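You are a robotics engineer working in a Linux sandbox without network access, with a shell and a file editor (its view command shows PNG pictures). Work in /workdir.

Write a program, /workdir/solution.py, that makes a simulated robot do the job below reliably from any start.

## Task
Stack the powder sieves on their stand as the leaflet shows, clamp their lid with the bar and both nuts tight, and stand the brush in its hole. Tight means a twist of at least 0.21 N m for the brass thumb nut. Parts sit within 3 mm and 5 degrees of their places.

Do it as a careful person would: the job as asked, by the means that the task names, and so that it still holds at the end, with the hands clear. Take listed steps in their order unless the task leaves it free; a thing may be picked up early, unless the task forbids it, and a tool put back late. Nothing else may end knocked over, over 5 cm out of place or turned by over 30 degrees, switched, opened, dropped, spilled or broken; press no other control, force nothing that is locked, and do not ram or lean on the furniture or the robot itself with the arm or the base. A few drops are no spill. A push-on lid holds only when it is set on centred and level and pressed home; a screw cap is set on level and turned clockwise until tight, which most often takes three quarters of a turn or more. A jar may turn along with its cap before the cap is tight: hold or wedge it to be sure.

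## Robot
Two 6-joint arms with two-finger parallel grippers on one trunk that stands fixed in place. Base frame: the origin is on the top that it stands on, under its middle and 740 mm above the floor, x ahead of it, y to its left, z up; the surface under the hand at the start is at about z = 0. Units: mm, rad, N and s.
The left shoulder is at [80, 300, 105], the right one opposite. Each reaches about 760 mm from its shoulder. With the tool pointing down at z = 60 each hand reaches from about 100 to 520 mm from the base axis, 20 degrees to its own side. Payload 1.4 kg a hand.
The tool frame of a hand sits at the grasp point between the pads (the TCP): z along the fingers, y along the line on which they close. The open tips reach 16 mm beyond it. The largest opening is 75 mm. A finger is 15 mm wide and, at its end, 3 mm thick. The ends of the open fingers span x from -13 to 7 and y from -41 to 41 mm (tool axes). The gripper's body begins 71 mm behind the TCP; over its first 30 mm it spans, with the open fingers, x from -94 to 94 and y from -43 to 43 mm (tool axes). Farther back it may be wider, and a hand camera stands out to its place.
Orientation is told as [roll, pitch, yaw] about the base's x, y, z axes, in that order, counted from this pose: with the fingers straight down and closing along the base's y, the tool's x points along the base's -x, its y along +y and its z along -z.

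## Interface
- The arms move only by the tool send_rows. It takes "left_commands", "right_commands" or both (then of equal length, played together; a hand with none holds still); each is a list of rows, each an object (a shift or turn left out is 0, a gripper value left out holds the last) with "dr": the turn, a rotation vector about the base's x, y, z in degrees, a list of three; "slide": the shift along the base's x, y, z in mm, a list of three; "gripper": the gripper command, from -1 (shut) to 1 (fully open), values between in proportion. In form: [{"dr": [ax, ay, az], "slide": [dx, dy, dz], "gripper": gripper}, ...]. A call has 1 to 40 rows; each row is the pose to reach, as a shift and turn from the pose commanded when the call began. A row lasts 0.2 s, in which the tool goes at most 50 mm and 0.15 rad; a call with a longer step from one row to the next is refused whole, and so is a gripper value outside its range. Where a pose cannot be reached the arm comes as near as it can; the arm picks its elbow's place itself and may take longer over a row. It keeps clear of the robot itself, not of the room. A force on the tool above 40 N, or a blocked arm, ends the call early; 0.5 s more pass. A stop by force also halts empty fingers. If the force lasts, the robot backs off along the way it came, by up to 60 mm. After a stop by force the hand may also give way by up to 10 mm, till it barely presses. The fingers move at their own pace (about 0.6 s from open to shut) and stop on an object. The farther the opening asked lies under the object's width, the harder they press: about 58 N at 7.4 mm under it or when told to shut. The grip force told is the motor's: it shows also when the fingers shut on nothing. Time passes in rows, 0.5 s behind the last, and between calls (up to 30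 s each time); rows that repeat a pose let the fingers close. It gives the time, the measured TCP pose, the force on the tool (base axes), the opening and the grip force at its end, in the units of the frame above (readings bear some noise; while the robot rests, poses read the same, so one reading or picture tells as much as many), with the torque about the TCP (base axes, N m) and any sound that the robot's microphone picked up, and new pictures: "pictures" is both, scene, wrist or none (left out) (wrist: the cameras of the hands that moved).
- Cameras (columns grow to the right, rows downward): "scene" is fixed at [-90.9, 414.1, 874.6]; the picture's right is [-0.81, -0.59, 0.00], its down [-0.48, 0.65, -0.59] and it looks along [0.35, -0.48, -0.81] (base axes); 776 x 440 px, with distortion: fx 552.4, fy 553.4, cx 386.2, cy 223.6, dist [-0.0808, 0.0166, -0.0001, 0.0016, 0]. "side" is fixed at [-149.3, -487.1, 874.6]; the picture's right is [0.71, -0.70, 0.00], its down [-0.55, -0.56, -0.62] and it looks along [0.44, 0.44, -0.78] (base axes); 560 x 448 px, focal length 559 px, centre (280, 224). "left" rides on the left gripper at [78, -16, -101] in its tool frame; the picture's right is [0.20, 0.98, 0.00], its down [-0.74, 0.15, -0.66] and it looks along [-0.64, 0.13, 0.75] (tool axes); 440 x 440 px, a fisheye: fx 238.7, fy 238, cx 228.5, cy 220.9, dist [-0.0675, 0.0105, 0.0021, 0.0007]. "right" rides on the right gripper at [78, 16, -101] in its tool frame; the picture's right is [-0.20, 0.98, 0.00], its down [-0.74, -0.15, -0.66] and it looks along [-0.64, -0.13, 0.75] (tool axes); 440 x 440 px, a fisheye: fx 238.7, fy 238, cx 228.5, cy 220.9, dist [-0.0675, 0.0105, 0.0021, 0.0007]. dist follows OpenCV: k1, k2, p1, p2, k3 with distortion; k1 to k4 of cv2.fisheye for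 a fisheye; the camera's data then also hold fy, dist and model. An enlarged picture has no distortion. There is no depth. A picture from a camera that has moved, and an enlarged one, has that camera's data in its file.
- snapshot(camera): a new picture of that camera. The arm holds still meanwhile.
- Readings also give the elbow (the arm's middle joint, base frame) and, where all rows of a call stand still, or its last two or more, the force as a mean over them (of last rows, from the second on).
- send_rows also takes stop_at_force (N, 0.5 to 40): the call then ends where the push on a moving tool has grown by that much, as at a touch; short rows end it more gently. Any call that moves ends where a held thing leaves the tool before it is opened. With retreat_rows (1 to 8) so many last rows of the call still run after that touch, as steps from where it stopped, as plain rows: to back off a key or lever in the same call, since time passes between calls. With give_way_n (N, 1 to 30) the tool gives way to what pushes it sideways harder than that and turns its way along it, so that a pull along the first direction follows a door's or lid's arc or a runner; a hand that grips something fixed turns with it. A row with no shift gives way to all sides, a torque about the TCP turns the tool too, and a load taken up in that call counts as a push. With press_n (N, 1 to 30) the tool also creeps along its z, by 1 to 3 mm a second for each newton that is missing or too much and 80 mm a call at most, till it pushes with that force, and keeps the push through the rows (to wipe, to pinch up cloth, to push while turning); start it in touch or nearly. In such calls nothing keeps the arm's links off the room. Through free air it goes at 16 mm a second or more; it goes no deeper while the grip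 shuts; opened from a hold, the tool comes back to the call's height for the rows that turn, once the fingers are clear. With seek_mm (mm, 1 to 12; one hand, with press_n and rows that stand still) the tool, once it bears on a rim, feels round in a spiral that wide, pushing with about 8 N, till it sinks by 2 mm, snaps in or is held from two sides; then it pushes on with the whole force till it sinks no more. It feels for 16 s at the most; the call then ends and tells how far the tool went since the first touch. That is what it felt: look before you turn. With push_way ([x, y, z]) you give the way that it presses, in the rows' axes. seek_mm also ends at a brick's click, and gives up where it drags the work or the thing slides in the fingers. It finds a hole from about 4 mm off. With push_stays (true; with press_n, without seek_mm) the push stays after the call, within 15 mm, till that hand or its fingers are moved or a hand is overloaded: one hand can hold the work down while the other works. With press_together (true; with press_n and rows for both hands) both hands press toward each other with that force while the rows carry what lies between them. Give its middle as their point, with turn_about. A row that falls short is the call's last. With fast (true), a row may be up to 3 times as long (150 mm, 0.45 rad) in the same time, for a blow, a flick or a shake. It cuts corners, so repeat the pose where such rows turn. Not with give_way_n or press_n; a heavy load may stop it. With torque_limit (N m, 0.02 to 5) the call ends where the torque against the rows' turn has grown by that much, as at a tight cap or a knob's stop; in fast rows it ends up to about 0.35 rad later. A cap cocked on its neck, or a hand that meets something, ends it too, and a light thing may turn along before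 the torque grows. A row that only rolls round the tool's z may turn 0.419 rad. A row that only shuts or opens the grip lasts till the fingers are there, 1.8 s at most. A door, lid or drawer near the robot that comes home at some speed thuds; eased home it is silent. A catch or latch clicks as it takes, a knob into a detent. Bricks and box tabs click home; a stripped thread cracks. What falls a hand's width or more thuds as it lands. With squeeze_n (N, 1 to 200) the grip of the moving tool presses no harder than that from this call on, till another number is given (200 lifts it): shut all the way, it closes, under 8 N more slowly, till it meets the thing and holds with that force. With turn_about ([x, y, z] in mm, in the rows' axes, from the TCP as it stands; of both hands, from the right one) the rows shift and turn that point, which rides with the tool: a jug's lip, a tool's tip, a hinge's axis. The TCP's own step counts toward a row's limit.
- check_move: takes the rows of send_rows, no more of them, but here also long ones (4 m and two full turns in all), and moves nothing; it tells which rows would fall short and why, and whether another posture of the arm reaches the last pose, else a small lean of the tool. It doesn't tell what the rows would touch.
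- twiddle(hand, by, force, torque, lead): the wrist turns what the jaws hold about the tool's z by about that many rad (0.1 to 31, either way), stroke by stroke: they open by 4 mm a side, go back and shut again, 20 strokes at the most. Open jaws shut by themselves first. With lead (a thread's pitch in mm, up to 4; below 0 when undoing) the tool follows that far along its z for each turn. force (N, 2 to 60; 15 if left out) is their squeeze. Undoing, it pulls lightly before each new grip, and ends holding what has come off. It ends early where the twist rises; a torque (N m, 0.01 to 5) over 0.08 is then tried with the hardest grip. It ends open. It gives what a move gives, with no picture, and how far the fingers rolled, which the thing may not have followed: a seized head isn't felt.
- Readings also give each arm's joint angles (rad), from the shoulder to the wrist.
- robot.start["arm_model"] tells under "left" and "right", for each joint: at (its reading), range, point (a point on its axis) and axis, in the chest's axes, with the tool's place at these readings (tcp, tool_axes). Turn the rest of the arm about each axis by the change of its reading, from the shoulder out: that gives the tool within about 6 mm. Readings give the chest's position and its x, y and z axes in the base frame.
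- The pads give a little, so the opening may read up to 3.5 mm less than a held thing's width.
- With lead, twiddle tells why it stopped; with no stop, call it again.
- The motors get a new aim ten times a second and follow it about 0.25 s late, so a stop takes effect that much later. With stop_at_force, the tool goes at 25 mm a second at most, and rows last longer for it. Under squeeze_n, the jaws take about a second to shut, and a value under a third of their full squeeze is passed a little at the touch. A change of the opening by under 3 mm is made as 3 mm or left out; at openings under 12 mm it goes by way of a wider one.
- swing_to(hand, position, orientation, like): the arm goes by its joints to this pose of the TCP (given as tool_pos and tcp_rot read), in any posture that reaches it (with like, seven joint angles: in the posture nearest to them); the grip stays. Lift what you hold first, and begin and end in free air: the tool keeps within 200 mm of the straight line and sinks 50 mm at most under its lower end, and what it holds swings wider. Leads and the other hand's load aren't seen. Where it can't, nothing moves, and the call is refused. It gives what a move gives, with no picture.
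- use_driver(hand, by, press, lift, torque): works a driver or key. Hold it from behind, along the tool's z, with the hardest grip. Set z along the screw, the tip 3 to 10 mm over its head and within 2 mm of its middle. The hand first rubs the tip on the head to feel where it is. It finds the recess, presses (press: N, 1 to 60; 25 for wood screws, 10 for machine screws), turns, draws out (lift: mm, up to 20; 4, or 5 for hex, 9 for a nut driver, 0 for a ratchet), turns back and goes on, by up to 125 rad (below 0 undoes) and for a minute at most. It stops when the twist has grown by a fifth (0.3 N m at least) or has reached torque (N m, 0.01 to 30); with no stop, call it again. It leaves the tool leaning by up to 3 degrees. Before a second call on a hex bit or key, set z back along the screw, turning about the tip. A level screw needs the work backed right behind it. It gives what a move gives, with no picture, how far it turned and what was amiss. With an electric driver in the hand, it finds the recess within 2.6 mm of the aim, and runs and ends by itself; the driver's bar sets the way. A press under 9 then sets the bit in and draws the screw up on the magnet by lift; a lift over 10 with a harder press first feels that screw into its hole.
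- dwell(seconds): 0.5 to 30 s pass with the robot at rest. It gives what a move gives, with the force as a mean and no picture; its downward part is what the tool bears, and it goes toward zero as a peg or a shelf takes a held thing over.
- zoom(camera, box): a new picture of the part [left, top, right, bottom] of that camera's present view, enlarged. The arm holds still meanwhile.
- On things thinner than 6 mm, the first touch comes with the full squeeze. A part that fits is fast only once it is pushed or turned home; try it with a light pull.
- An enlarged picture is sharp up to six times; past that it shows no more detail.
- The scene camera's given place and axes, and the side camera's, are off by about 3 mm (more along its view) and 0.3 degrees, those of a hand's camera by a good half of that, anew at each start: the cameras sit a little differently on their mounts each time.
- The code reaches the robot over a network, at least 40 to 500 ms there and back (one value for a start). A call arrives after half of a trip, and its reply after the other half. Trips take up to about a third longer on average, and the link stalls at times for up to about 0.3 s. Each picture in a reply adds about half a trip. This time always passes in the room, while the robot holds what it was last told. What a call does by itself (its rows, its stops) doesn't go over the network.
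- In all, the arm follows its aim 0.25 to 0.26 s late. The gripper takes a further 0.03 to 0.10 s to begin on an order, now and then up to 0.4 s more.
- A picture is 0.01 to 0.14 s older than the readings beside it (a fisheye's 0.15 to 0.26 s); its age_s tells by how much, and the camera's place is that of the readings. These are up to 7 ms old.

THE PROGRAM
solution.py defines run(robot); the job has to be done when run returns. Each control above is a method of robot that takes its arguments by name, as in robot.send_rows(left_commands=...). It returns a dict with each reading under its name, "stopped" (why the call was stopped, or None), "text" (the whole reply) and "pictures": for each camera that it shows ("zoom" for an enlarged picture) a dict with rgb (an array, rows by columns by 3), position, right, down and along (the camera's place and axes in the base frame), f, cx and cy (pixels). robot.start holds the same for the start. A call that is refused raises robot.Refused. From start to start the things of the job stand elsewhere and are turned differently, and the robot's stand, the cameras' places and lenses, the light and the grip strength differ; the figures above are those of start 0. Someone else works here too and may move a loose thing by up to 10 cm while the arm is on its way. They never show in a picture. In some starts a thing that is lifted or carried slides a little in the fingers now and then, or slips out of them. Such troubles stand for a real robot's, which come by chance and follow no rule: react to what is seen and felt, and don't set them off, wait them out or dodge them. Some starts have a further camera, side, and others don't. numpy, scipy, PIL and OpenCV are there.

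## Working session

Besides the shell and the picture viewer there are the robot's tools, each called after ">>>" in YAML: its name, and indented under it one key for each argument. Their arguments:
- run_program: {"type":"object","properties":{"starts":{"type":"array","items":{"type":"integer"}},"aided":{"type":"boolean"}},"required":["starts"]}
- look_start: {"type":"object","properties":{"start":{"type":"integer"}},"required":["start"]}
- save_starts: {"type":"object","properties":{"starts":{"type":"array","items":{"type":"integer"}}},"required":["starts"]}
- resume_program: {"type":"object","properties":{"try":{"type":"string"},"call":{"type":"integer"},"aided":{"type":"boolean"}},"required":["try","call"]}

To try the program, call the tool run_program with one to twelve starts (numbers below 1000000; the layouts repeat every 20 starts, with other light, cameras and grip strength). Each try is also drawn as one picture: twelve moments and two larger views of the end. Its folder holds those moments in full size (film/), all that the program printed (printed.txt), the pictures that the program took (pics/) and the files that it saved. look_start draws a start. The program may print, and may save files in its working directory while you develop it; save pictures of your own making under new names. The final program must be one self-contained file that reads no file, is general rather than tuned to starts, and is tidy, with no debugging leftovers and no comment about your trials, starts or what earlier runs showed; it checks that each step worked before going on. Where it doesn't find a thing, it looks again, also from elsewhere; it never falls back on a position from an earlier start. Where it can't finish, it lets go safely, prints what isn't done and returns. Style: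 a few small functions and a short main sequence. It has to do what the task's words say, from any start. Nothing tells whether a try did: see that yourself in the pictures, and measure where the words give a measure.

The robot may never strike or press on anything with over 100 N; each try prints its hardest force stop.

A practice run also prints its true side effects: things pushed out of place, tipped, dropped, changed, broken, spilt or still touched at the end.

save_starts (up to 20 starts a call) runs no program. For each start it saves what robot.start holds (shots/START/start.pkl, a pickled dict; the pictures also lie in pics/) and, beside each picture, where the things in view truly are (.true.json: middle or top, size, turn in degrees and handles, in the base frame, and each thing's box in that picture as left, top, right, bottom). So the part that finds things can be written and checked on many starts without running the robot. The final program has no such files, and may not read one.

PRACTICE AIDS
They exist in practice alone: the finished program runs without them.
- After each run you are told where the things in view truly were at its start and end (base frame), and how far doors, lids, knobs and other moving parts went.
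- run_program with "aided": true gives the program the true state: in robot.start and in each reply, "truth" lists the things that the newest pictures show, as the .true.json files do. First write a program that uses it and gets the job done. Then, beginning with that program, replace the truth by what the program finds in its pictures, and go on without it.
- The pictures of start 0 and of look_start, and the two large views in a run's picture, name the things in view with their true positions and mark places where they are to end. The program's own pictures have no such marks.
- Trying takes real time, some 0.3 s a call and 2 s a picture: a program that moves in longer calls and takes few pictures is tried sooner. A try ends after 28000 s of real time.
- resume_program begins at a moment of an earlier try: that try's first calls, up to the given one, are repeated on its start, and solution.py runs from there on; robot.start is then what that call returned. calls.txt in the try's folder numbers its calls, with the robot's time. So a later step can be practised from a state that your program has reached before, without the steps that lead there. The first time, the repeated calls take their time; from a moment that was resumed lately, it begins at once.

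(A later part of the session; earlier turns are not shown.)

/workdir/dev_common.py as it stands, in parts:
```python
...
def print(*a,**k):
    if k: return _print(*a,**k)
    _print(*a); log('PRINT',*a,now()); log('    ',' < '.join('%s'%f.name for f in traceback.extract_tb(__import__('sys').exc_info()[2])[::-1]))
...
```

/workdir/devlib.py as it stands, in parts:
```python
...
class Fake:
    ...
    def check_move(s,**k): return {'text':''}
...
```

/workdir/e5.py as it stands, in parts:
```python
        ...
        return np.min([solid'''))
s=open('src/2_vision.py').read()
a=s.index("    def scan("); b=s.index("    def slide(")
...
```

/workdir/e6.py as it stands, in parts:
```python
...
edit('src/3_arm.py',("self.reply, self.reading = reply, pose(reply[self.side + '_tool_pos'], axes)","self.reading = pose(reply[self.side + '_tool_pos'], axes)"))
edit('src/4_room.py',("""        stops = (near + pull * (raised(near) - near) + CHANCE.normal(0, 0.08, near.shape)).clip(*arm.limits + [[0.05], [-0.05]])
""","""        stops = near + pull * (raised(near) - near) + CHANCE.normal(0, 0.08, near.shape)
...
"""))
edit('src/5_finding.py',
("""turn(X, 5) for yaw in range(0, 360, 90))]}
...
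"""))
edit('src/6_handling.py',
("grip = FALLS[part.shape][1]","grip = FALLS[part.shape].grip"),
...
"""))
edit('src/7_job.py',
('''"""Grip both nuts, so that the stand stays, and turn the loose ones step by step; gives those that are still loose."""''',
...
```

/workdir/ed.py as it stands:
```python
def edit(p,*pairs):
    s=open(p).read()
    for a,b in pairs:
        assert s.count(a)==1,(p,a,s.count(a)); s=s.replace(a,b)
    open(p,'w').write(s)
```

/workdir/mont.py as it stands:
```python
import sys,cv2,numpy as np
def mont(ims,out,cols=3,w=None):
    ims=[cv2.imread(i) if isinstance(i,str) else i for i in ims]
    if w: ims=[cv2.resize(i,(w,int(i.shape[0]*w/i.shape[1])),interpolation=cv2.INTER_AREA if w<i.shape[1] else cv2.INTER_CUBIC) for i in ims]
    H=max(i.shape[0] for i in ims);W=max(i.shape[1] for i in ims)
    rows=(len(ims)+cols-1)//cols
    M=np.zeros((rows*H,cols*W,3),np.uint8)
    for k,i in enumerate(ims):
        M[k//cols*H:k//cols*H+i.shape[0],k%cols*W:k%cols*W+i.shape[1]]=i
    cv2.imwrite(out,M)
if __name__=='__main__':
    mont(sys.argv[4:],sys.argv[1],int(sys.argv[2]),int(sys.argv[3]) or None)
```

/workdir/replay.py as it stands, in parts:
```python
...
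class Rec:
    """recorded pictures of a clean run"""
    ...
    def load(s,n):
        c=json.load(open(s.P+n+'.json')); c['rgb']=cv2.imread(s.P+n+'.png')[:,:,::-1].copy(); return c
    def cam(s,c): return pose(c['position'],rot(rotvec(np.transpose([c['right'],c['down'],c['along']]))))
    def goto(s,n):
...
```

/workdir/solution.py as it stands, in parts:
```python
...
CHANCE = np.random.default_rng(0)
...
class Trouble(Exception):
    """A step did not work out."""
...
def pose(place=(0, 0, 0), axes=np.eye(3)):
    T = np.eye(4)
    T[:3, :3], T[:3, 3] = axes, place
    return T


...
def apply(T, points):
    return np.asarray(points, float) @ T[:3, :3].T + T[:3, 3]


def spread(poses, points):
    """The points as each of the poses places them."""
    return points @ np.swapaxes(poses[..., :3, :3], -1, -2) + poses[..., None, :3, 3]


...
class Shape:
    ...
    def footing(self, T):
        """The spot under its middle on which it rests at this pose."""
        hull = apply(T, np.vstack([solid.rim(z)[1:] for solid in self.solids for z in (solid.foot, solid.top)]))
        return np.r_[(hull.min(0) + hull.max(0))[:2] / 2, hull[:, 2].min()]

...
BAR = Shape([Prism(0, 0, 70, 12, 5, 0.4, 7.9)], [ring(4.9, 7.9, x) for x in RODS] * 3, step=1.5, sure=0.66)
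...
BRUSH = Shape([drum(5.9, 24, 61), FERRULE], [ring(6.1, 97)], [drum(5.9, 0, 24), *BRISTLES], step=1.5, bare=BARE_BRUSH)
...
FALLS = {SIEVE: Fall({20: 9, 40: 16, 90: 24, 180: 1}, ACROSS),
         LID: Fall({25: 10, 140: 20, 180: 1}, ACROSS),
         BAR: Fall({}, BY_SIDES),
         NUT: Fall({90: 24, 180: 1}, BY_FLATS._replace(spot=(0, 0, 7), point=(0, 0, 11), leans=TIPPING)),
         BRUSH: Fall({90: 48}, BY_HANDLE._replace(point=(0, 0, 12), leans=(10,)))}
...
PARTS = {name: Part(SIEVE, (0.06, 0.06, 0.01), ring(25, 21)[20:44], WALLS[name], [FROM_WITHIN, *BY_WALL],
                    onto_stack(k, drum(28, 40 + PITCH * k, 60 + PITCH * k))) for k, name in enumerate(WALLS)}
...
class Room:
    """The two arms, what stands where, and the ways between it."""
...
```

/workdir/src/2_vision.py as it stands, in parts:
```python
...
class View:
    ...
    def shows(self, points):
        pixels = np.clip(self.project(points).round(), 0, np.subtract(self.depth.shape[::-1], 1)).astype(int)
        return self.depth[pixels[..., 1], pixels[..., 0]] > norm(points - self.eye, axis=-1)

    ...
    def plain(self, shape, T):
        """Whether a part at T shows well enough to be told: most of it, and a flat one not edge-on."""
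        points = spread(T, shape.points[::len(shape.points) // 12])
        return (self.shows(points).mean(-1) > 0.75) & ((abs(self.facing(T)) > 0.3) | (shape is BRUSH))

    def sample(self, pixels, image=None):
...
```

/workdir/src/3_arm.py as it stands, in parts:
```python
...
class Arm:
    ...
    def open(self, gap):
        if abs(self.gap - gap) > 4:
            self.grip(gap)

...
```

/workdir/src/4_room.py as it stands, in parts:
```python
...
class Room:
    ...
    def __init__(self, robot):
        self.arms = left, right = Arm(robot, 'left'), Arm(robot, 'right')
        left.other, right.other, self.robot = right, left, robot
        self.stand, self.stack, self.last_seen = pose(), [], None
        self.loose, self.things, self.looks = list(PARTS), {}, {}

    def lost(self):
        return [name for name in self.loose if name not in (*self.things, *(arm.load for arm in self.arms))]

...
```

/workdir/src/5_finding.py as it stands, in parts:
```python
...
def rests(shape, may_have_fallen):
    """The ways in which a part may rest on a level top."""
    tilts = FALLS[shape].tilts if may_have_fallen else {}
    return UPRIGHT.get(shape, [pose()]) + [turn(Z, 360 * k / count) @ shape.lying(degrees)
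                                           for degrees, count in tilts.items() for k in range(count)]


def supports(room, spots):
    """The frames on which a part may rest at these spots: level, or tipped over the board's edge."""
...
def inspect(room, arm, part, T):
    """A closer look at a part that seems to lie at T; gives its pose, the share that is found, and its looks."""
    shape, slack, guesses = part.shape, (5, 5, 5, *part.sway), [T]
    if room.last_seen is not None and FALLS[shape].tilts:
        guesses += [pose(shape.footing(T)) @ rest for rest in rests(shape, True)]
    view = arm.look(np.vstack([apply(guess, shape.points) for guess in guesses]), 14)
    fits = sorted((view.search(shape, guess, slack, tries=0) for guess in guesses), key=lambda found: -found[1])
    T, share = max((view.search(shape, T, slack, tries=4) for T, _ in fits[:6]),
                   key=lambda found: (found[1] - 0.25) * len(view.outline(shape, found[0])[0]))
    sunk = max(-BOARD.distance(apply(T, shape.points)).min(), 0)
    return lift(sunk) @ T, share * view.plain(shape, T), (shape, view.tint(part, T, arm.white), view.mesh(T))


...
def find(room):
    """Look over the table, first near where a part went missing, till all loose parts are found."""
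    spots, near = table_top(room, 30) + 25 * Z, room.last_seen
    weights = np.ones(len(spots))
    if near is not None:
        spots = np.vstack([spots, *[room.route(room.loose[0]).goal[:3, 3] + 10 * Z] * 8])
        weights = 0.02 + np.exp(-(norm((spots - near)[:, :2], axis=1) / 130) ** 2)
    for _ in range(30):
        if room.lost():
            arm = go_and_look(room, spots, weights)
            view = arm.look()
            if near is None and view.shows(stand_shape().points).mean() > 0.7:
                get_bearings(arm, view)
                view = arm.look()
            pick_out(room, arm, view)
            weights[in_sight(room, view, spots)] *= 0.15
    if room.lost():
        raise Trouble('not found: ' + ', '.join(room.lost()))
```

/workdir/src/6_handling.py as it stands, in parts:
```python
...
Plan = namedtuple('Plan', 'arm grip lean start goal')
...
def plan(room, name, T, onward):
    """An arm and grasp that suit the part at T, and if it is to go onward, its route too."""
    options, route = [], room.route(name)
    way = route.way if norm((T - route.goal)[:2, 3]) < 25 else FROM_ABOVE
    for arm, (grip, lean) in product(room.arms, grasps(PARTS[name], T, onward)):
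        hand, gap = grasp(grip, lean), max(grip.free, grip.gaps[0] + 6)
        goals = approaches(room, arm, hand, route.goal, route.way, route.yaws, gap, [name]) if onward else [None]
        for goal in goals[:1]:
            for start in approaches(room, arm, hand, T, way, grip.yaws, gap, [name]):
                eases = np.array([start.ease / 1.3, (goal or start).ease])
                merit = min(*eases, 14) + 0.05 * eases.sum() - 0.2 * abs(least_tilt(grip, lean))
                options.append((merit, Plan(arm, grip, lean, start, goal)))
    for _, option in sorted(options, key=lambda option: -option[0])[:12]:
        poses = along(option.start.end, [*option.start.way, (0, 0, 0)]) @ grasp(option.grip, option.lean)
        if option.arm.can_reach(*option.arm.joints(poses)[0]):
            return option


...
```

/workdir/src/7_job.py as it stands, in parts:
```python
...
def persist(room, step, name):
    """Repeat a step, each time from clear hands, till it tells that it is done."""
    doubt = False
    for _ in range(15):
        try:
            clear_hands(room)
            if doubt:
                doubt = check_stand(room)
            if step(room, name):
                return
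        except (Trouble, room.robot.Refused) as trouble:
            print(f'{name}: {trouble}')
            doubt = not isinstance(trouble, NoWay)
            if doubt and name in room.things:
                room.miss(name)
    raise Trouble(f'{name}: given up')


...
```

```bash
cd /workdir; grep -A14 "PRINT.*fell short" runs/037_start43/log.txt | cut -c1-260; grep -n "NOTE" runs/037_start43/log.txt | cut -c1-420 | head; grep -h "short:" runs/03[457]_*/log.txt | cut -c1-200 | sed 's/[0-9.]\+/N/g' | sort | uniq -c | sort -rn | head; ls runs/038_start100/pics | sort -n | tail -1;  tail -150 runs/038_start100/calls.txt | awk '{printf "%s:%d%s ",$1,$2,($4=="send_rows"?"":substr($4,1,2))}'
```

```text
PRINT lid: the arm fell short [t896 c689 cpu165 07:02]
     command < command < command < follow < settle < close_in < take < install < persist
 view 209 left [-32.7 124.4 208.1] [t914 c700 cpu167 07:02]
   see 210 l stand d [-0.7  0.8  0.7  0.  -0.  -0.2] 0.75 at [-2.7  0.4 -1.6] t0 TRUE stand [ 0.   0.  11.5] t0 y-90
  stand [0. 0. 0. 0. 0. 0.] [t914 c701 cpu168 07:02]
 view 211 right [  21.1 -405.3  167.6] [t923 c706 cpu169 07:02]
  inspect lid [-120.3 -236.6   23.9] t177 0.45 [47 48 53] -0.6 TRUE lid [-122. -225.    0.] t0 y-100
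  pic 212
  inspect lid [-128.5 -229.1   -4.2] t2 0.81 [37 39 43] -0.8 TRUE lid [-122. -225.    0.] t0 y-100
  pic 213
  lost []
  short: left hand would fall short: row 23 (row 23: the arm would meet the other arm; short by 12.0 mm and 0.0 rad; no clear posture reaches the last pose from here; it does with
  short: left hand would fall short: row 19, 20 (row 19: the arm would meet the other arm; short by 55.0 mm and 0.035 rad; no clear posture reaches the last pose from here; it doe
  short: left hand would fall short: row 18, 19, 20 (row 18: the arm would meet the other arm; short by 7.0 mm and 0.0 rad; no clear posture reaches the last pose from here; it do
  short: left hand would fall short: row 19, 20 (row 19: the arm would meet the other arm; short by 51.0 mm and 0.035 rad; no clear posture reaches the last pose from here; it doe
308:  NOTE left ["stopped in row 7 (left hand): touch"] F [-1.  -0.3 -0.7] gap 36.5 at [ -0.7   1.3 179.5] [t835 c639 cpu154 07:00]
473:  NOTE right ["stopped in row 7 (right hand): touch"] F [-1.5 -1.2 -3.6] gap 25.0 at [ -5.9 -61.1 244.2] [t1342 c1044 cpu237 07:12]
696:  NOTE right ["stopped in row 7 (right hand): touch"] F [-1.5 -1.1  2.8] gap 35.8 at [ -42.5 -257.9   32.5] [t1974 c1441 cpu270 07:33]
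702:  NOTE right ["stopped in row 3 (right hand): touch"] F [-5.  -4.3 -2.7] gap 10.6 at [117.1  41.2  80.6] [t1989 c1450 cpu273 07:34]
706:  NOTE right ["stopped in row 3 (right hand): touch"] F [4.3 7.4 2. ] gap 10.6 at [-27.5 144.4  78.5] [t2007 c1458 cpu280 07:34]
      6   short: left hand would fall short: row N, N, N (row N: the arm would meet the robot's body; short by N mm and N rad; no clear posture reaches the last pose from here; it
      4   short: right hand would fall short: row N, N, N, N, N, N, N, N, N, N, N, N, N, N, N, N, N, N, N, N, N, N (row N: the arm would meet the other arm; short b
      4   short: left hand would fall short: row N, N (row N: the arm would meet the other arm; short by N mm and N rad; no clear posture reaches the last pose from here; it doe
      3   short: right hand would fall short: row N, N, N, N, N, N, N, N, N, N, N, N, N, N, N, N, N, N, N, N, N (row N: the arm would meet the other arm; short by N
      3   short: right hand would fall short: row N, N, N, N (row N: the arm would meet the robot's body; short by N mm and N rad; no clear posture reaches the last pose from h
      3   short: right hand would fall short: row N, N (row N: the arm would meet the robot's body; short by N mm and N rad; no clear posture reaches the last pose from here; it 
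      3   short: right hand would fall short: row N, N (row N: the arm would meet the robot's body; short by N mm and N rad; no clear posture reaches the last pose from here; it
      2   short: left hand would fall short: row N, N (row N: the arm would meet the robot's body; short by N mm and N rad; no clear posture reaches the last pose from here; it do
      1   short: right hand would fall short: row N, N, N, N, N, N, N, N, N, N, N, N, N, N, N, N, N, N, N (row N: the arm would meet the other arm; short by N mm an
      1   short: right hand would fall short: row N, N, N, N, N, N, N, N, N, N, N, N, N, N, N (row N: the arm would meet the other arm; short by N mm and N rad; no 
1484_zoom.png
1271:1774 1272:1776 1273:1776ch 1274:1777ch 1275:1781 1276:1781ch 1277:1782ch 1278:1785 1279:1787ch 1280:1788 1281:1788ch 1282:1789ch 1283:1793 1284:1794 1285:1795 1286:1796 1287:1797 1288:1799 1289:1800 1290:1800zo 1291:1802 1292:1803 1293:1804 1294:1804zo 1295:1805 1296:1807 1297:1808 1298:1809 1299:1811 1300:1812zo 1301:1812ch 1302:1815ch 1303:1818 1304:1819ch 1305:1823ch 1306:1828 1307:1830 1308:1830zo 1309:1830zo 1310:1832zo 1311:1834 1312:1836 1313:1837 1314:1837ch 1315:1840ch 1316:1846 1317:1847 1318:1849ch 1319:1849ch 1320:1857ch 1321:1863 1322:1865 1323:1865zo 1324:1868 1325:1869 1326:1871 1327:1873 1328:1873ch 1329:1874ch 1330:1880 1331:1881 1332:1882 1333:1883ch 1334:1883ch 1335:1887 1336:1887sn 1337:1888zo 1338:1888ch 1339:1889ch 1340:1893 1341:1894ch 1342:1894ch 1343:1895ch 1344:1900 1345:1901 1346:1903 1347:1904 1348:1905 1349:1906 1350:1908 1351:1909 1352:1909zo 1353:1911 1354:1912 1355:1913 1356:1914 1357:1914zo 1358:1915 1359:1916 1360:1917 1361:1919 1362:1920 1363:1921 1364:1922 1365:1924 1366:1926 1367:1926zo 1368:1927ch 1369:1933ch 1370:1939 1371:1941 1372:1942ch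 1373:1944ch 1374:1950 1375:1950zo 1376:1951zo 1377:1951zo 1378:1953 1379:1954 1380:1956 1381:1957 1382:1959 1383:1960 1384:1961 1385:1962 1386:1963 1387:1964 1388:1965zo 1389:1965zo 1390:1966zo 1391:1966zo 1392:1967 1393:1968 1394:1969 1395:1971 1396:1972 1397:1972zo 1398:1972zo 1399:1973zo 1400:1973zo 1401:1975 1402:1976 1403:1977 1404:1978 1405:1979 1406:1980 1407:1983 1408:1983zo 1409:1984zo 1410:1984zo 1411:1985zo 1412:1986 1413:1989 1414:1989zo 1415:1990ch 1416:1993ch 1417:1998 1418:1998ch 1419:2007ch 1420:2013 
```

```bash
cd /workdir; awk '{printf "%s:%d%s ",$1,$2,($4=="send_rows"?"":substr($4,1,2))}' runs/038_start102/calls.txt | tr ' ' '\n' | sed -n '915,1035p' | tr '\n' ' '; echo; cat > t53.py <<'E'
from replay import *
for run,lay,cs in (('runs/038_start100',0,(1300,1308,1309,1310,1323,1375,1376,1377)),):
    r=Rec(run,lay); calls=[int(l.split()[0]) for l in open(run+'/calls.txt') if 'zoom' in l]; zs=[n for n in r.names if 'zoom' in n]
    for c in cs:
        z=r.load(zs[calls.index(c)]); print(c,zs[calls.index(c)],z['position'],z['along'],z['right'])
print(r.S)
E
python3 t53.py
```

```text
915:1170 916:1171 917:1172 918:1173 919:1173zo 920:1175 921:1176 922:1177 923:1177zo 924:1178 925:1180 926:1180 927:1183 928:1184 929:1185zo 930:1185zo 931:1186 932:1190 933:1191 934:1192 935:1193zo 936:1193zo 937:1194 938:1195 939:1196 940:1197 941:1199 942:1200 943:1202 944:1204 945:1205 946:1207 947:1208 948:1212 949:1214 950:1215 951:1217 952:1218 953:1220 954:1222 955:1223 956:1224 957:1229 958:1230 959:1231 960:1233 961:1234 962:1236 963:1238 964:1239 965:1240 966:1244 967:1246 968:1247 969:1248 970:1250 971:1251 972:1253 973:1255 974:1256 975:1258 976:1259 977:1263 978:1264 979:1266 980:1268 981:1269 982:1271 983:1272 984:1274 985:1275 986:1279 987:1280 988:1282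 989:1283 990:1285 991:1287 992:1288 993:1290 994:1291 995:1295 996:1297 997:1298 998:1300 999:1302 1000:1303 1001:1305 1002:1307 1003:1308 1004:1312 1005:1313 1006:1315 1007:1317 1008:1318 1009:1320 1010:1321 1011:1323 1012:1324 1013:1328 1014:1330 1015:1331 1016:1332 1017:1334 1018:1336 1019:1337 1020:1339 1021:1340 1022:1344 1023:1345 1024:1347 1025:1348 1026:1350 1027:1352 1028:1353 1029:1355 1030:1356 1031:1360 1032:1361 1033:1362 1034:1364 1035:1366 
1300 1368_zoom [292.3, -470.4, 113.2] [0.5893, 0.8077, 0.0161] [-0.8045, 0.5849, 0.1036]
1308 1376_zoom [164.0, -287.5, 141.6] [0.3538, 0.9236, 0.1473] [-0.9341, 0.3409, 0.1061]
1309 1377_zoom [25.1, -65.3, 141.7] [0.9845, 0.0556, -0.1667] [-0.1144, 0.9229, -0.3675]
1310 1378_zoom [164.0, -287.5, 141.6] [0.3538, 0.9236, 0.1473] [-0.9341, 0.3409, 0.1062]
1323 1392_zoom [375.8, -57.8, 98.7] [-0.401, 0.9051, 0.1417] [-0.9051, -0.4153, 0.091]
1375 1445_zoom [65.2, -196.9, 147.9] [0.9388, 0.3368, 0.0716] [-0.3443, 0.9198, 0.188]
1376 1446_zoom [79.0, 91.1, 154.5] [0.5945, -0.7625, -0.2553] [0.7911, 0.6114, 0.0159]
1377 1447_zoom [65.2, -196.9, 147.9] [0.9389, 0.3368, 0.0715] [-0.3443, 0.9198, 0.1881]
[230. -75.   0.]
```

```bash
cd /workdir; awk '{printf "%s:%d%s ",$1,$2,($4=="send_rows"?"":substr($4,1,2))}' runs/038_start102/calls.txt | tr ' ' '\n' | sed -n '1036,1260p' | grep -B14 -A3 -E 'ch|sn|zo' | tr '\n' ' '; cat > probe.py <<'E'
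import numpy as np
from scipy.spatial.transform import Rotation as R
DOWN=np.diag([-1.,1,-1])
def frame(p,a,r):
    a,r=np.array(a),np.array(r); T=np.eye(4); T[:3,:3]=R.from_matrix(np.c_[r,np.cross(a,r),a]).as_matrix(); T[:3,3]=p; return T
M={'left':frame((78,-16,-101),(-.64,.13,.75),(.2,.98,0)),'right':frame((78,16,-101),(-.64,-.13,.75),(-.2,.98,0))}
def go(robot,side,*c):
    T=frame(*c)@np.linalg.inv(M[side])
    try: r=robot.swing_to(hand=side,position=T[:3,3].tolist(),orientation=R.from_matrix(T[:3,:3]@DOWN).as_euler('xyz').tolist()); print(side,r[side+'_tool_pos'],r[side+'_joint angles'],r['stopped'])
    except robot.Refused as e: print(side,T[:3,3],e)
def run(robot):
    go(robot,'right',[164.0,-287.5,161.6],[0.3538,0.9236,0.1473],[-0.9341,0.3409,0.1061])
    go(robot,'left',[25.1,-65.3,141.7],[0.9845,0.0556,-0.1667],[-0.1144,0.9229,-0.3675])
    print(robot.check_move(right_commands=[{'slide':[0,0,-z]} for z in range(10,110,10)])['text'][:500])
    robot.snapshot(camera='scene')
E
cp probe.py solution.py
```

```text
1159:1590 1160:1591 1161:1596 1162:1597 1163:1599 1164:1601 1165:1602 1166:1604 1167:1606 1168:1607 1169:1609 1170:1611 1171:1612 1172:1614 1173:1614ch 1174:1615ch 1175:1618 1176:1619ch 1177:1619ch 1178:1623 1179:1625 1180:1625ch 1181:1625ch 1182:1629 1183:1630sn 1184:1630zo 1185:1632 1186:1632ch 1187:1632ch 1188:1636 1189:1637 1190:1638 1191:1639 1192:1640 1193:1641 1194:1642 1195:1643zo 1196:1644 1197:1645 1198:1646 1199:1648 1200:1648zo 1201:1649 1202:1650 1203:1651 1204:1652ch 1205:1652ch 1206:1656 1207:1657 1208:1658 1209:1659zo 1210:1660 1211:1661 1212:1662 1213:1662zo 1214:1664 1215:1665 1216:1666 1217:1667 1218:1670 1219:1671 1220:1672 1221:1672zo 1222:1673zo 1223:1674 1224:1678 1225:1679 1226:1681 1227:1682 1228:1682zo 1229:1682zo 1230:1684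 1231:1685 1232:1686 1233:1688 1234:1689 1235:1691 1236:1692 1237:1694 1238:1695 1239:1697 1240:1697ch 1241:1698ch 1242:1701 1243:1701ch 1244:1702ch 1245:1706 1246:1707ch 1247:1709 1248:1709ch 1249:1709ch 1250:1714 1251:1715 1252:1716 1253:1717 1254:1718zo 1255:1719 1256:1720 1257:1722 1258:1722zo 1259:1723 1260:1724 
```

>>> resume_program:
  try: "038_start100"
  call: 2
  aided: true

```text
start 100: the program ran to its end; ended at 9 s after 4 calls; force stops 0; side effects: none; picture: runs/052_start100/film.png
truly, at the start (base frame, mm): steel sieve pan middle [130.0, -150.0, 22.0], turned -162.0 degrees; white powder sieve middle [229.0, 100.0, 25.0], turned 172.0 degrees; blue powder sieve middle [278.0, -379.0, 25.0], turned 90.0 degrees; yellow powder sieve middle [287.0, 192.0, 25.0], turned -170.0 degrees; green powder sieve middle [339.0, -176.0, 25.0], turned -152.0 degrees; red powder sieve middle [100.0, 101.0, 13.0], turned -30.0 degrees; black powder sieve middle [374.0, -82.0, 25.0], turned -14.0 degrees; sieve lid middle [194.0, -250.0, 25.0], turned -158.0 degrees; clamp bar middle [370.0, 120.0, 28.0], turned -90.0 degrees; sieve brush middle [370.0, -358.0, 61.0], turned -90.0 degrees; brass thumb nut middle [311.0, 68.0, 20.0], turned -143.0 degrees; brass thumb nut middle [439.0, -150.0, 20.0], turned -116.0 degrees; cream work board middle [300.0, -90.0, 17.0], turned -90.0 degrees; sieve stand middle [230.0, -90.0, 117.0], turned -90.0 degrees; leaflet middle [575.0, -21.0, 133.0], turned -91.0 degrees; folded grey t-shirt middle [347.0, 683.0, 31.0], turned 1.0 degrees
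truly, at the end (base frame, mm): steel sieve pan middle [130.0, -150.0, 22.0], turned -162.0 degrees; white powder sieve middle [229.0, 100.0, 25.0], turned 172.0 degrees; blue powder sieve middle [278.0, -379.0, 25.0], turned 90.0 degrees; yellow powder sieve middle [287.0, 192.0, 25.0], turned -170.0 degrees; green powder sieve middle [339.0, -176.0, 25.0], turned -152.0 degrees; red powder sieve middle [100.0, 101.0, 13.0], turned -30.0 degrees; black powder sieve middle [374.0, -82.0, 25.0], turned -14.0 degrees; sieve lid middle [194.0, -250.0, 25.0], turned -158.0 degrees; clamp bar middle [370.0, 120.0, 28.0], turned -90.0 degrees; sieve brush middle [370.0, -358.0, 61.0], turned -90.0 degrees; brass thumb nut middle [311.0, 68.0, 20.0], turned -143.0 degrees; brass thumb nut middle [439.0, -150.0, 20.0], turned -116.0 degrees; sieve stand middle [230.0, -90.0, 117.0], turned -90.0 degrees; cream work board middle [300.0, -90.0, 17.0], turned -90.0 degrees; leaflet middle [575.0, -21.0, 133.0], turned -91.0 degrees
right [206.1, -172.1, 171.2] [0.178, -0.799, 0.0, 2.318, 1.03, 0.74, -0.866] None
left [145.6, -55.7, 112.3] [1.522, 0.099, 0.0, 1.84, 0.899, 2.234, 1.419] None
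every row is in reach
```

```bash
cd /workdir; cat > probe.py <<'E'
import numpy as np
def run(robot):
    for d in [(0,0,-20),(15,0,-20),(-15,0,-20),(0,15,-20),(0,-15,-20),(-15,15,-20),(-25,25,-20),(0,0,5),(-10,10,-45)]:
        print(d,robot.check_move(right_commands=[{'slide':list(d)}])['text'][:170])
    r=robot.send_rows(right_commands=[{'slide':[-6*k,-3*k,0]} for k in range(1,25)]); print([l for l in r['text'].split('\n') if 'truth' not in l and ('short' in l or 'stop' in l or 'command' in l)],r['right_tool_pos'],r['stopped'])
    for k in range(2):
        r=robot.send_rows(right_commands=[{}]*2); print(r['right_tool_pos'],'short' in r['text'])
    r=robot.send_rows(right_commands=[{'slide':[10,0,0]}]*2); print(r['right_tool_pos'],'short' in r['text'])
E
cp probe.py solution.py
```

```text
(no output)
```

>>> resume_program:
  try: "052_start100"
  call: 4
  aided: true

```text
start 100: the program ran to its end; ended at 16 s after 13 calls; force stops 0; side effects: none; picture: runs/053_start100/film.png
truly, at the start (base frame, mm): steel sieve pan middle [130.0, -150.0, 22.0], turned -162.0 degrees; white powder sieve middle [229.0, 100.0, 25.0], turned 172.0 degrees; blue powder sieve middle [278.0, -379.0, 25.0], turned 90.0 degrees; yellow powder sieve middle [287.0, 192.0, 25.0], turned -170.0 degrees; green powder sieve middle [339.0, -176.0, 25.0], turned -152.0 degrees; red powder sieve middle [100.0, 101.0, 13.0], turned -30.0 degrees; black powder sieve middle [374.0, -82.0, 25.0], turned -14.0 degrees; sieve lid middle [194.0, -250.0, 25.0], turned -158.0 degrees; clamp bar middle [370.0, 120.0, 28.0], turned -90.0 degrees; sieve brush middle [370.0, -358.0, 61.0], turned -90.0 degrees; brass thumb nut middle [311.0, 68.0, 20.0],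 turned -143.0 degrees; brass thumb nut middle [439.0, -150.0, 20.0], turned -116.0 degrees; cream work board middle [300.0, -90.0, 17.0], turned -90.0 degrees; sieve stand middle [230.0, -90.0, 117.0], turned -90.0 degrees; leaflet middle [575.0, -21.0, 133.0], turned -91.0 degrees; folded grey t-shirt middle [347.0, 683.0, 31.0], turned 1.0 degrees
truly, at the end (base frame, mm): steel sieve pan middle [130.0, -150.0, 22.0], turned -162.0 degrees; white powder sieve middle [229.0, 100.0, 25.0], turned 172.0 degrees; blue powder sieve middle [278.0, -379.0, 25.0], turned 90.0 degrees; yellow powder sieve middle [287.0, 192.0, 25.0], turned -170.0 degrees; green powder sieve middle [339.0, -176.0, 25.0], turned -152.0 degrees; red powder sieve middle [100.0, 101.0, 13.0], turned -30.0 degrees; black powder sieve middle [374.0, -82.0, 25.0], turned -14.0 degrees; sieve lid middle [194.0, -250.0, 25.0], turned -158.0 degrees; clamp bar middle [370.0, 120.0, 28.0], turned -90.0 degrees; sieve brush middle [370.0, -358.0, 61.0], turned -90.0 degrees; brass thumb nut middle [311.0, 68.0, 20.0], turned -143.0 degrees; brass thumb nut middle [439.0, -150.0, 20.0], turned -116.0 degrees; sieve stand middle [230.0, -90.0, 117.0], turned -90.0 degrees; cream work board middle [300.0, -90.0, 17.0], turned -90.0 degrees; leaflet middle [575.0, -21.0, 133.0], turned -91.0 degrees
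(0, 0, -20) every row is in reach
(15, 0, -20) every row is in reach
(-15, 0, -20) every row is in reach
(0, 15, -20) every row is in reach
(0, -15, -20) every row is in reach
(-15, 15, -20) every row is in reach
(-25, 25, -20) every row is in reach
(0, 0, 5) every row is in reach
(-10, 10, -45) every row is in reach
['right hand out of reach, approached as far as the arm can: row 10 (row 10: joint 4 at its end (1 is at the shoulder); short by 4.0 mm and 0.0 rad)'] [153.5, -197.7, 173.8] None
[153.0, -197.5, 174.0] False
[153.0, -197.5, 174.0] False
[160.7, -196.4, 173.7] False
```

```bash
cd /workdir; cp bak/solution_038.py solution.py; ls bak; diff <(sed '/======== dev/,$d' runs/037_start43/solution.py) bak/solution_038.py | wc -l;  diff <(sed '/======== dev/,$d' runs/037_start43/solution.py | sed -n '/-- the arms/,/-- the room/p') <(sed -n '/-- the arms/,/-- the room/p' bak/solution_038.py) | cut -c1-150; python3 -c "
from devlib import *
r=Room(Fake(0)); print(r.arms[0].limits)"
```

```text
dev_drop036.py
solution_038.py
src_028
src_030
src_033
src_034
src_035
src_036
src_037
src_038
311
65c65
<         self.reply, self.reading = reply, pose(reply[self.side + '_tool_pos'], axes)
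---
>         self.reading = pose(reply[self.side + '_tool_pos'], axes)
185a186,190
>     def feel_down(self, T):
>         """Lower the tool to T, or till it touches. As it sets off, the joints' friction may feel like a light touch."""
>         if not self.glide(lift(15) @ T, 4, stop_at_force=20):
>             self.glide(T, 4, stop_at_force=8)
> 
215c220
<         hand = np.einsum('...ij,mj->...mi', T[..., :3, :3], balls[:, :3]) + T[..., None, :3, 3]
---
>         hand = spread(T, balls[:, :3])
[[-2.58 -1.54  0.03 -1.54  0.03 -2.06]
 [ 3.02  2.06  3.05  1.54  3.11  2.06]]
```

```bash
cd /workdir; cat > probe.py <<'E'
def run(robot):
    for sq in (200,150,80,60,45,200):
        r0=robot.send_rows(right_commands=[{'gripper':1}]*2)
        r=robot.send_rows(right_commands=[{'gripper':-1,'slide':[0,0,1]}],squeeze_n=sq)
        r2=robot.send_rows(right_commands=[{'gripper':-1}]*4)
        r3=robot.send_rows(right_commands=[{'gripper':1,'slide':[0,0,-1]}])
        print(sq,r0['right_finger_gap'],round(r['clock']-r0['clock'],2),r['right_finger_gap'],r2['right_grasp_force'],'open',round(r3['clock']-r2['clock'],2),r3['right_finger_gap'])
E
cp probe.py solution.py
```

```text
(no output)
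```

>>> resume_program:
  try: "052_start100"
  call: 4
  aided: true

```text
start 100: the program ran to its end; ended at 39 s after 24 calls; force stops 0; side effects: none; picture: runs/054_start100/film.png
truly, at the start (base frame, mm): steel sieve pan middle [130.0, -150.0, 22.0], turned -162.0 degrees; white powder sieve middle [229.0, 100.0, 25.0], turned 172.0 degrees; blue powder sieve middle [278.0, -379.0, 25.0], turned 90.0 degrees; yellow powder sieve middle [287.0, 192.0, 25.0], turned -170.0 degrees; green powder sieve middle [339.0, -176.0, 25.0], turned -152.0 degrees; red powder sieve middle [100.0, 101.0, 13.0], turned -30.0 degrees; black powder sieve middle [374.0, -82.0, 25.0], turned -14.0 degrees; sieve lid middle [194.0, -250.0, 25.0], turned -158.0 degrees; clamp bar middle [370.0, 120.0, 28.0], turned -90.0 degrees; sieve brush middle [370.0, -358.0, 61.0], turned -90.0 degrees; brass thumb nut middle [311.0, 68.0, 20.0], turned -143.0 degrees; brass thumb nut middle [439.0, -150.0, 20.0], turned -116.0 degrees; cream work board middle [300.0, -90.0, 17.0], turned -90.0 degrees; sieve stand middle [230.0, -90.0, 117.0], turned -90.0 degrees; leaflet middle [575.0, -21.0, 133.0], turned -91.0 degrees; folded grey t-shirt middle [347.0, 683.0, 31.0], turned 1.0 degrees
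truly, at the end (base frame, mm): steel sieve pan middle [130.0, -150.0, 22.0], turned -162.0 degrees; white powder sieve middle [229.0, 100.0, 25.0], turned 172.0 degrees; blue powder sieve middle [278.0, -379.0, 25.0], turned 90.0 degrees; yellow powder sieve middle [287.0, 192.0, 25.0], turned -170.0 degrees; green powder sieve middle [339.0, -176.0, 25.0], turned -152.0 degrees; red powder sieve middle [100.0, 101.0, 13.0], turned -30.0 degrees; black powder sieve middle [374.0, -82.0, 25.0], turned -14.0 degrees; sieve lid middle [194.0, -250.0, 25.0], turned -158.0 degrees; clamp bar middle [370.0, 120.0, 28.0], turned -90.0 degrees; sieve brush middle [370.0, -358.0, 61.0], turned -90.0 degrees; brass thumb nut middle [311.0, 68.0, 20.0], turned -143.0 degrees; brass thumb nut middle [439.0, -150.0, 20.0], turned -116.0 degrees; sieve stand middle [230.0, -90.0, 117.0], turned -90.0 degrees; cream work board middle [300.0, -90.0, 17.0], turned -90.0 degrees; leaflet middle [575.0, -21.0, 133.0], turned -91.0 degrees
200 75.0 0.9 0.0 43.9 open 1.5 74.9
150 74.9 0.9 0.0 43.6 open 1.4 75.0
80 75.0 1.4 0.0 43.0 open 1.4 74.9
60 74.9 1.4 0.0 44.5 open 0.9 74.9
45 74.9 1.3 40.0 32.6 open 0.9 75.0
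200 75.0 1.4 0.0 43.3 open 1.4 75.0
```

```bash
cd /workdir; cp bak/solution_038.py solution.py; python3 - <<'E'
from ed import edit
edit('src/2_vision.py',
('''        """Whether a part at T shows well enough to be told: most of it, and a flat one not edge-on."""
        points = spread(T, shape.points[::len(shape.points) // 12])
        return (self.shows(points).mean(-1) > 0.75) & ((abs(self.facing(T)) > 0.3) | (shape is BRUSH))
''','''        """Whether a part at T shows well enough to be told: most of it, and a flat one at a slant."""
        points, facing = spread(T, shape.points[::len(shape.points) // 12]), abs(self.facing(T))
        return (self.shows(points).mean(-1) > 0.75) & ((0.3 < facing) & (facing < 0.985) | (shape is BRUSH))
'''))
edit('src/5_finding.py',
('''    shape, slack, guesses = part.shape, (5, 5, 5, *part.sway), [T]
    if room.last_seen is not None and FALLS[shape].tilts:
        guesses += [pose(shape.footing(T)) @ rest for rest in rests(shape, True)]
''','''    shape, slack, guesses, middle = part.shape, (5, 5, 5, *part.sway), [T], part.shape.points.mean(0)
    if shape is not BAR:
        frames = supports(room, T[None, :3, 3] * (1, 1, 0))
        guesses += [pose(apply(T, middle), frame[:3, :3]) @ pose(-middle) for frame in frames]
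        if room.last_seen is not None:
            guesses += [pose(shape.footing(T)) @ rest for rest in rests(shape, True)]
'''),
('''    """Look over the table, first near where a part went missing, till all loose parts are found."""
''','''    """Look over the table, first near where a part went missing, till all loose parts are found.

    If one is not, it may have been taken for another of its kind, so these are all forgotten.
    """
'''),
('''    if room.lost():
        raise Trouble('not found: ' + ', '.join(room.lost()))
''','''    if lost := room.lost():
        kinds = [PARTS[name].shape for name in lost]
        room.things = {name: T for name, T in room.things.items() if PARTS[name].shape not in kinds}
        raise Trouble('not found: ' + ', '.join(lost))
'''))
edit('src/4_room.py',("self.stand, self.stack, self.last_seen = pose(), [], None","self.stand, self.stack, self.last_seen, self.setbacks = pose(), [], None, 0"))
edit('src/6_handling.py',
('''    """An arm and grasp that suit the part at T, and if it is to go onward, its route too."""
''','''    """An arm and grasp that suit the part at T, and if it is to go onward, its route too. Setbacks vary the choice."""
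'''),
("options.append((merit, Plan(arm, grip, lean, start, goal)))","options.append((CHANCE.normal(merit, 0.5 * room.setbacks), Plan(arm, grip, lean, start, goal)))"))
edit('src/7_job.py',
("    doubt = False\n","    doubt, room.setbacks = False, 0\n"),
("            doubt = not isinstance(trouble, NoWay)\n","            doubt, room.setbacks = not isinstance(trouble, NoWay), room.setbacks + 1\n"))
E
sed -i 's/for k in range(2):/for k in range(1):/' t52.py; python3 t52.py | cut -c1-200; head -c 1500 t41.py; ls t41*
```

```text
042 white [ 15. 162.  25.] [  7.69 156.81  12.97] t2 0.00 [226.95 208.39 170.28] [0.74 0.76 0.84] mesh 1.34 {'pan': 1.95, 'white': -0.08, 'yellow': 3.45}
046 yellow [ 58. 293.  25.] [ 57.02 290.6   12.81] t0 0.83 [226.95 208.39 170.28] [0.61 0.46 0.  ] mesh 2.09 {'pan': 4.25, 'white': 3.04, 'yellow': 0.09}
067 yellow [ 58. 293.  25.] [ 52.3  291.81  12.25] t1 0.00 [246.1  226.82 185.58] [0.65 0.5  0.01] mesh 2.12 {'pan': 4.29, 'white': 3.05, 'yellow': 0.16}
101 white [ 15. 162.  25.] [ 12.95 160.13  13.4 ] t1 0.00 [222.36 204.9  167.78] [0.86 0.87 0.91] mesh 1.41 {'pan': 2.1, 'white': 0.03, 'yellow': 3.4}
126 white [ 15. 162.  25.] [ 10.44 160.82  12.98] t2 0.00 [231.95 214.51 174.65] [0.83 0.83 0.88] mesh 1.47 {'pan': 2.05, 'white': -0.02, 'yellow': 3.39}
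277 yellow [ 58. 293.  25.] [ 53.35 293.5   12.15] t0 0.85 [236.17 216.67 176.54] [0.46 0.36 0.01] mesh 2.16 {'pan': 4.08, 'white': 2.95, 'yellow': 0.32}
from devlib import *
import re,time
from multiprocessing import Pool
SH={'sieve':'white','lid':'lid','nut':'left nut','brush':'brush'}
class A:
    white=np.array([205,190,165])
    def look(s,*a): return s.v
class R: last_seen=0
def job(a):
    f,tag,old,true,tt=a
    arm=A(); arm.v=v=loadv(f); part=PARTS[SH[tag]]
    T,share,look=inspect(R,arm,part,v.Ts[0])
    c=apply(T,(0,0,np.ptp(part.shape.points[:,2])/2 if tag!='brush' else 48.5)); h={'sieve':13,'lid':12.5,'nut':8,'brush':48.5}[tag]
    c=apply(T,(0,0,h))
    return f,tag,old,share,int(tilt(T)),tt,c-(true+(0,0,h)),T
if __name__=='__main__':
    jobs=[]
    for d in sorted(glob.glob('runs/036_start*')):
        L=open(d+'/log.txt').read().split('\n'); on=False
        for i,l in enumerate(L):
            on|=l.startswith('DROP')
            m=re.match(r'  inspect (\w+) \[.*?\] t(\d+) (\S+) .*TRUE \w+ \[(.*?)\] t(\d+)',l)
            if on and m and L[i+1].startswith('  pic') and m[1] in sys.argv[1].split(',') and float(m[3])>float(sys.argv[2]):
                jobs.append((d+'/o%03d_insp%s.pkl'%(int(L[i+1].split()[1]),m[1]),m[1],float(m[3]),np.array(m[4].split(),float),int(m[5])))
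    print(len(jobs)); cv2.setNumThreads(1)
    res=Pool(2).map(job,jobs); pickle.dump(res,open('t41_%s.pkl'%sys.argv[1],'wb'))
    for tag in sys.argv[1].split(','):
        for good in (1,0):
            r=sorted([x for x in res if x[1]==tag and (norm(x[6])<18)==good],key=lambda x:x[3]*(1 if good else -1))
            print(tag,'TRUE' if goodt41.py
t41_brush.pkl
t41_sieve,lid,nut.pkl
```

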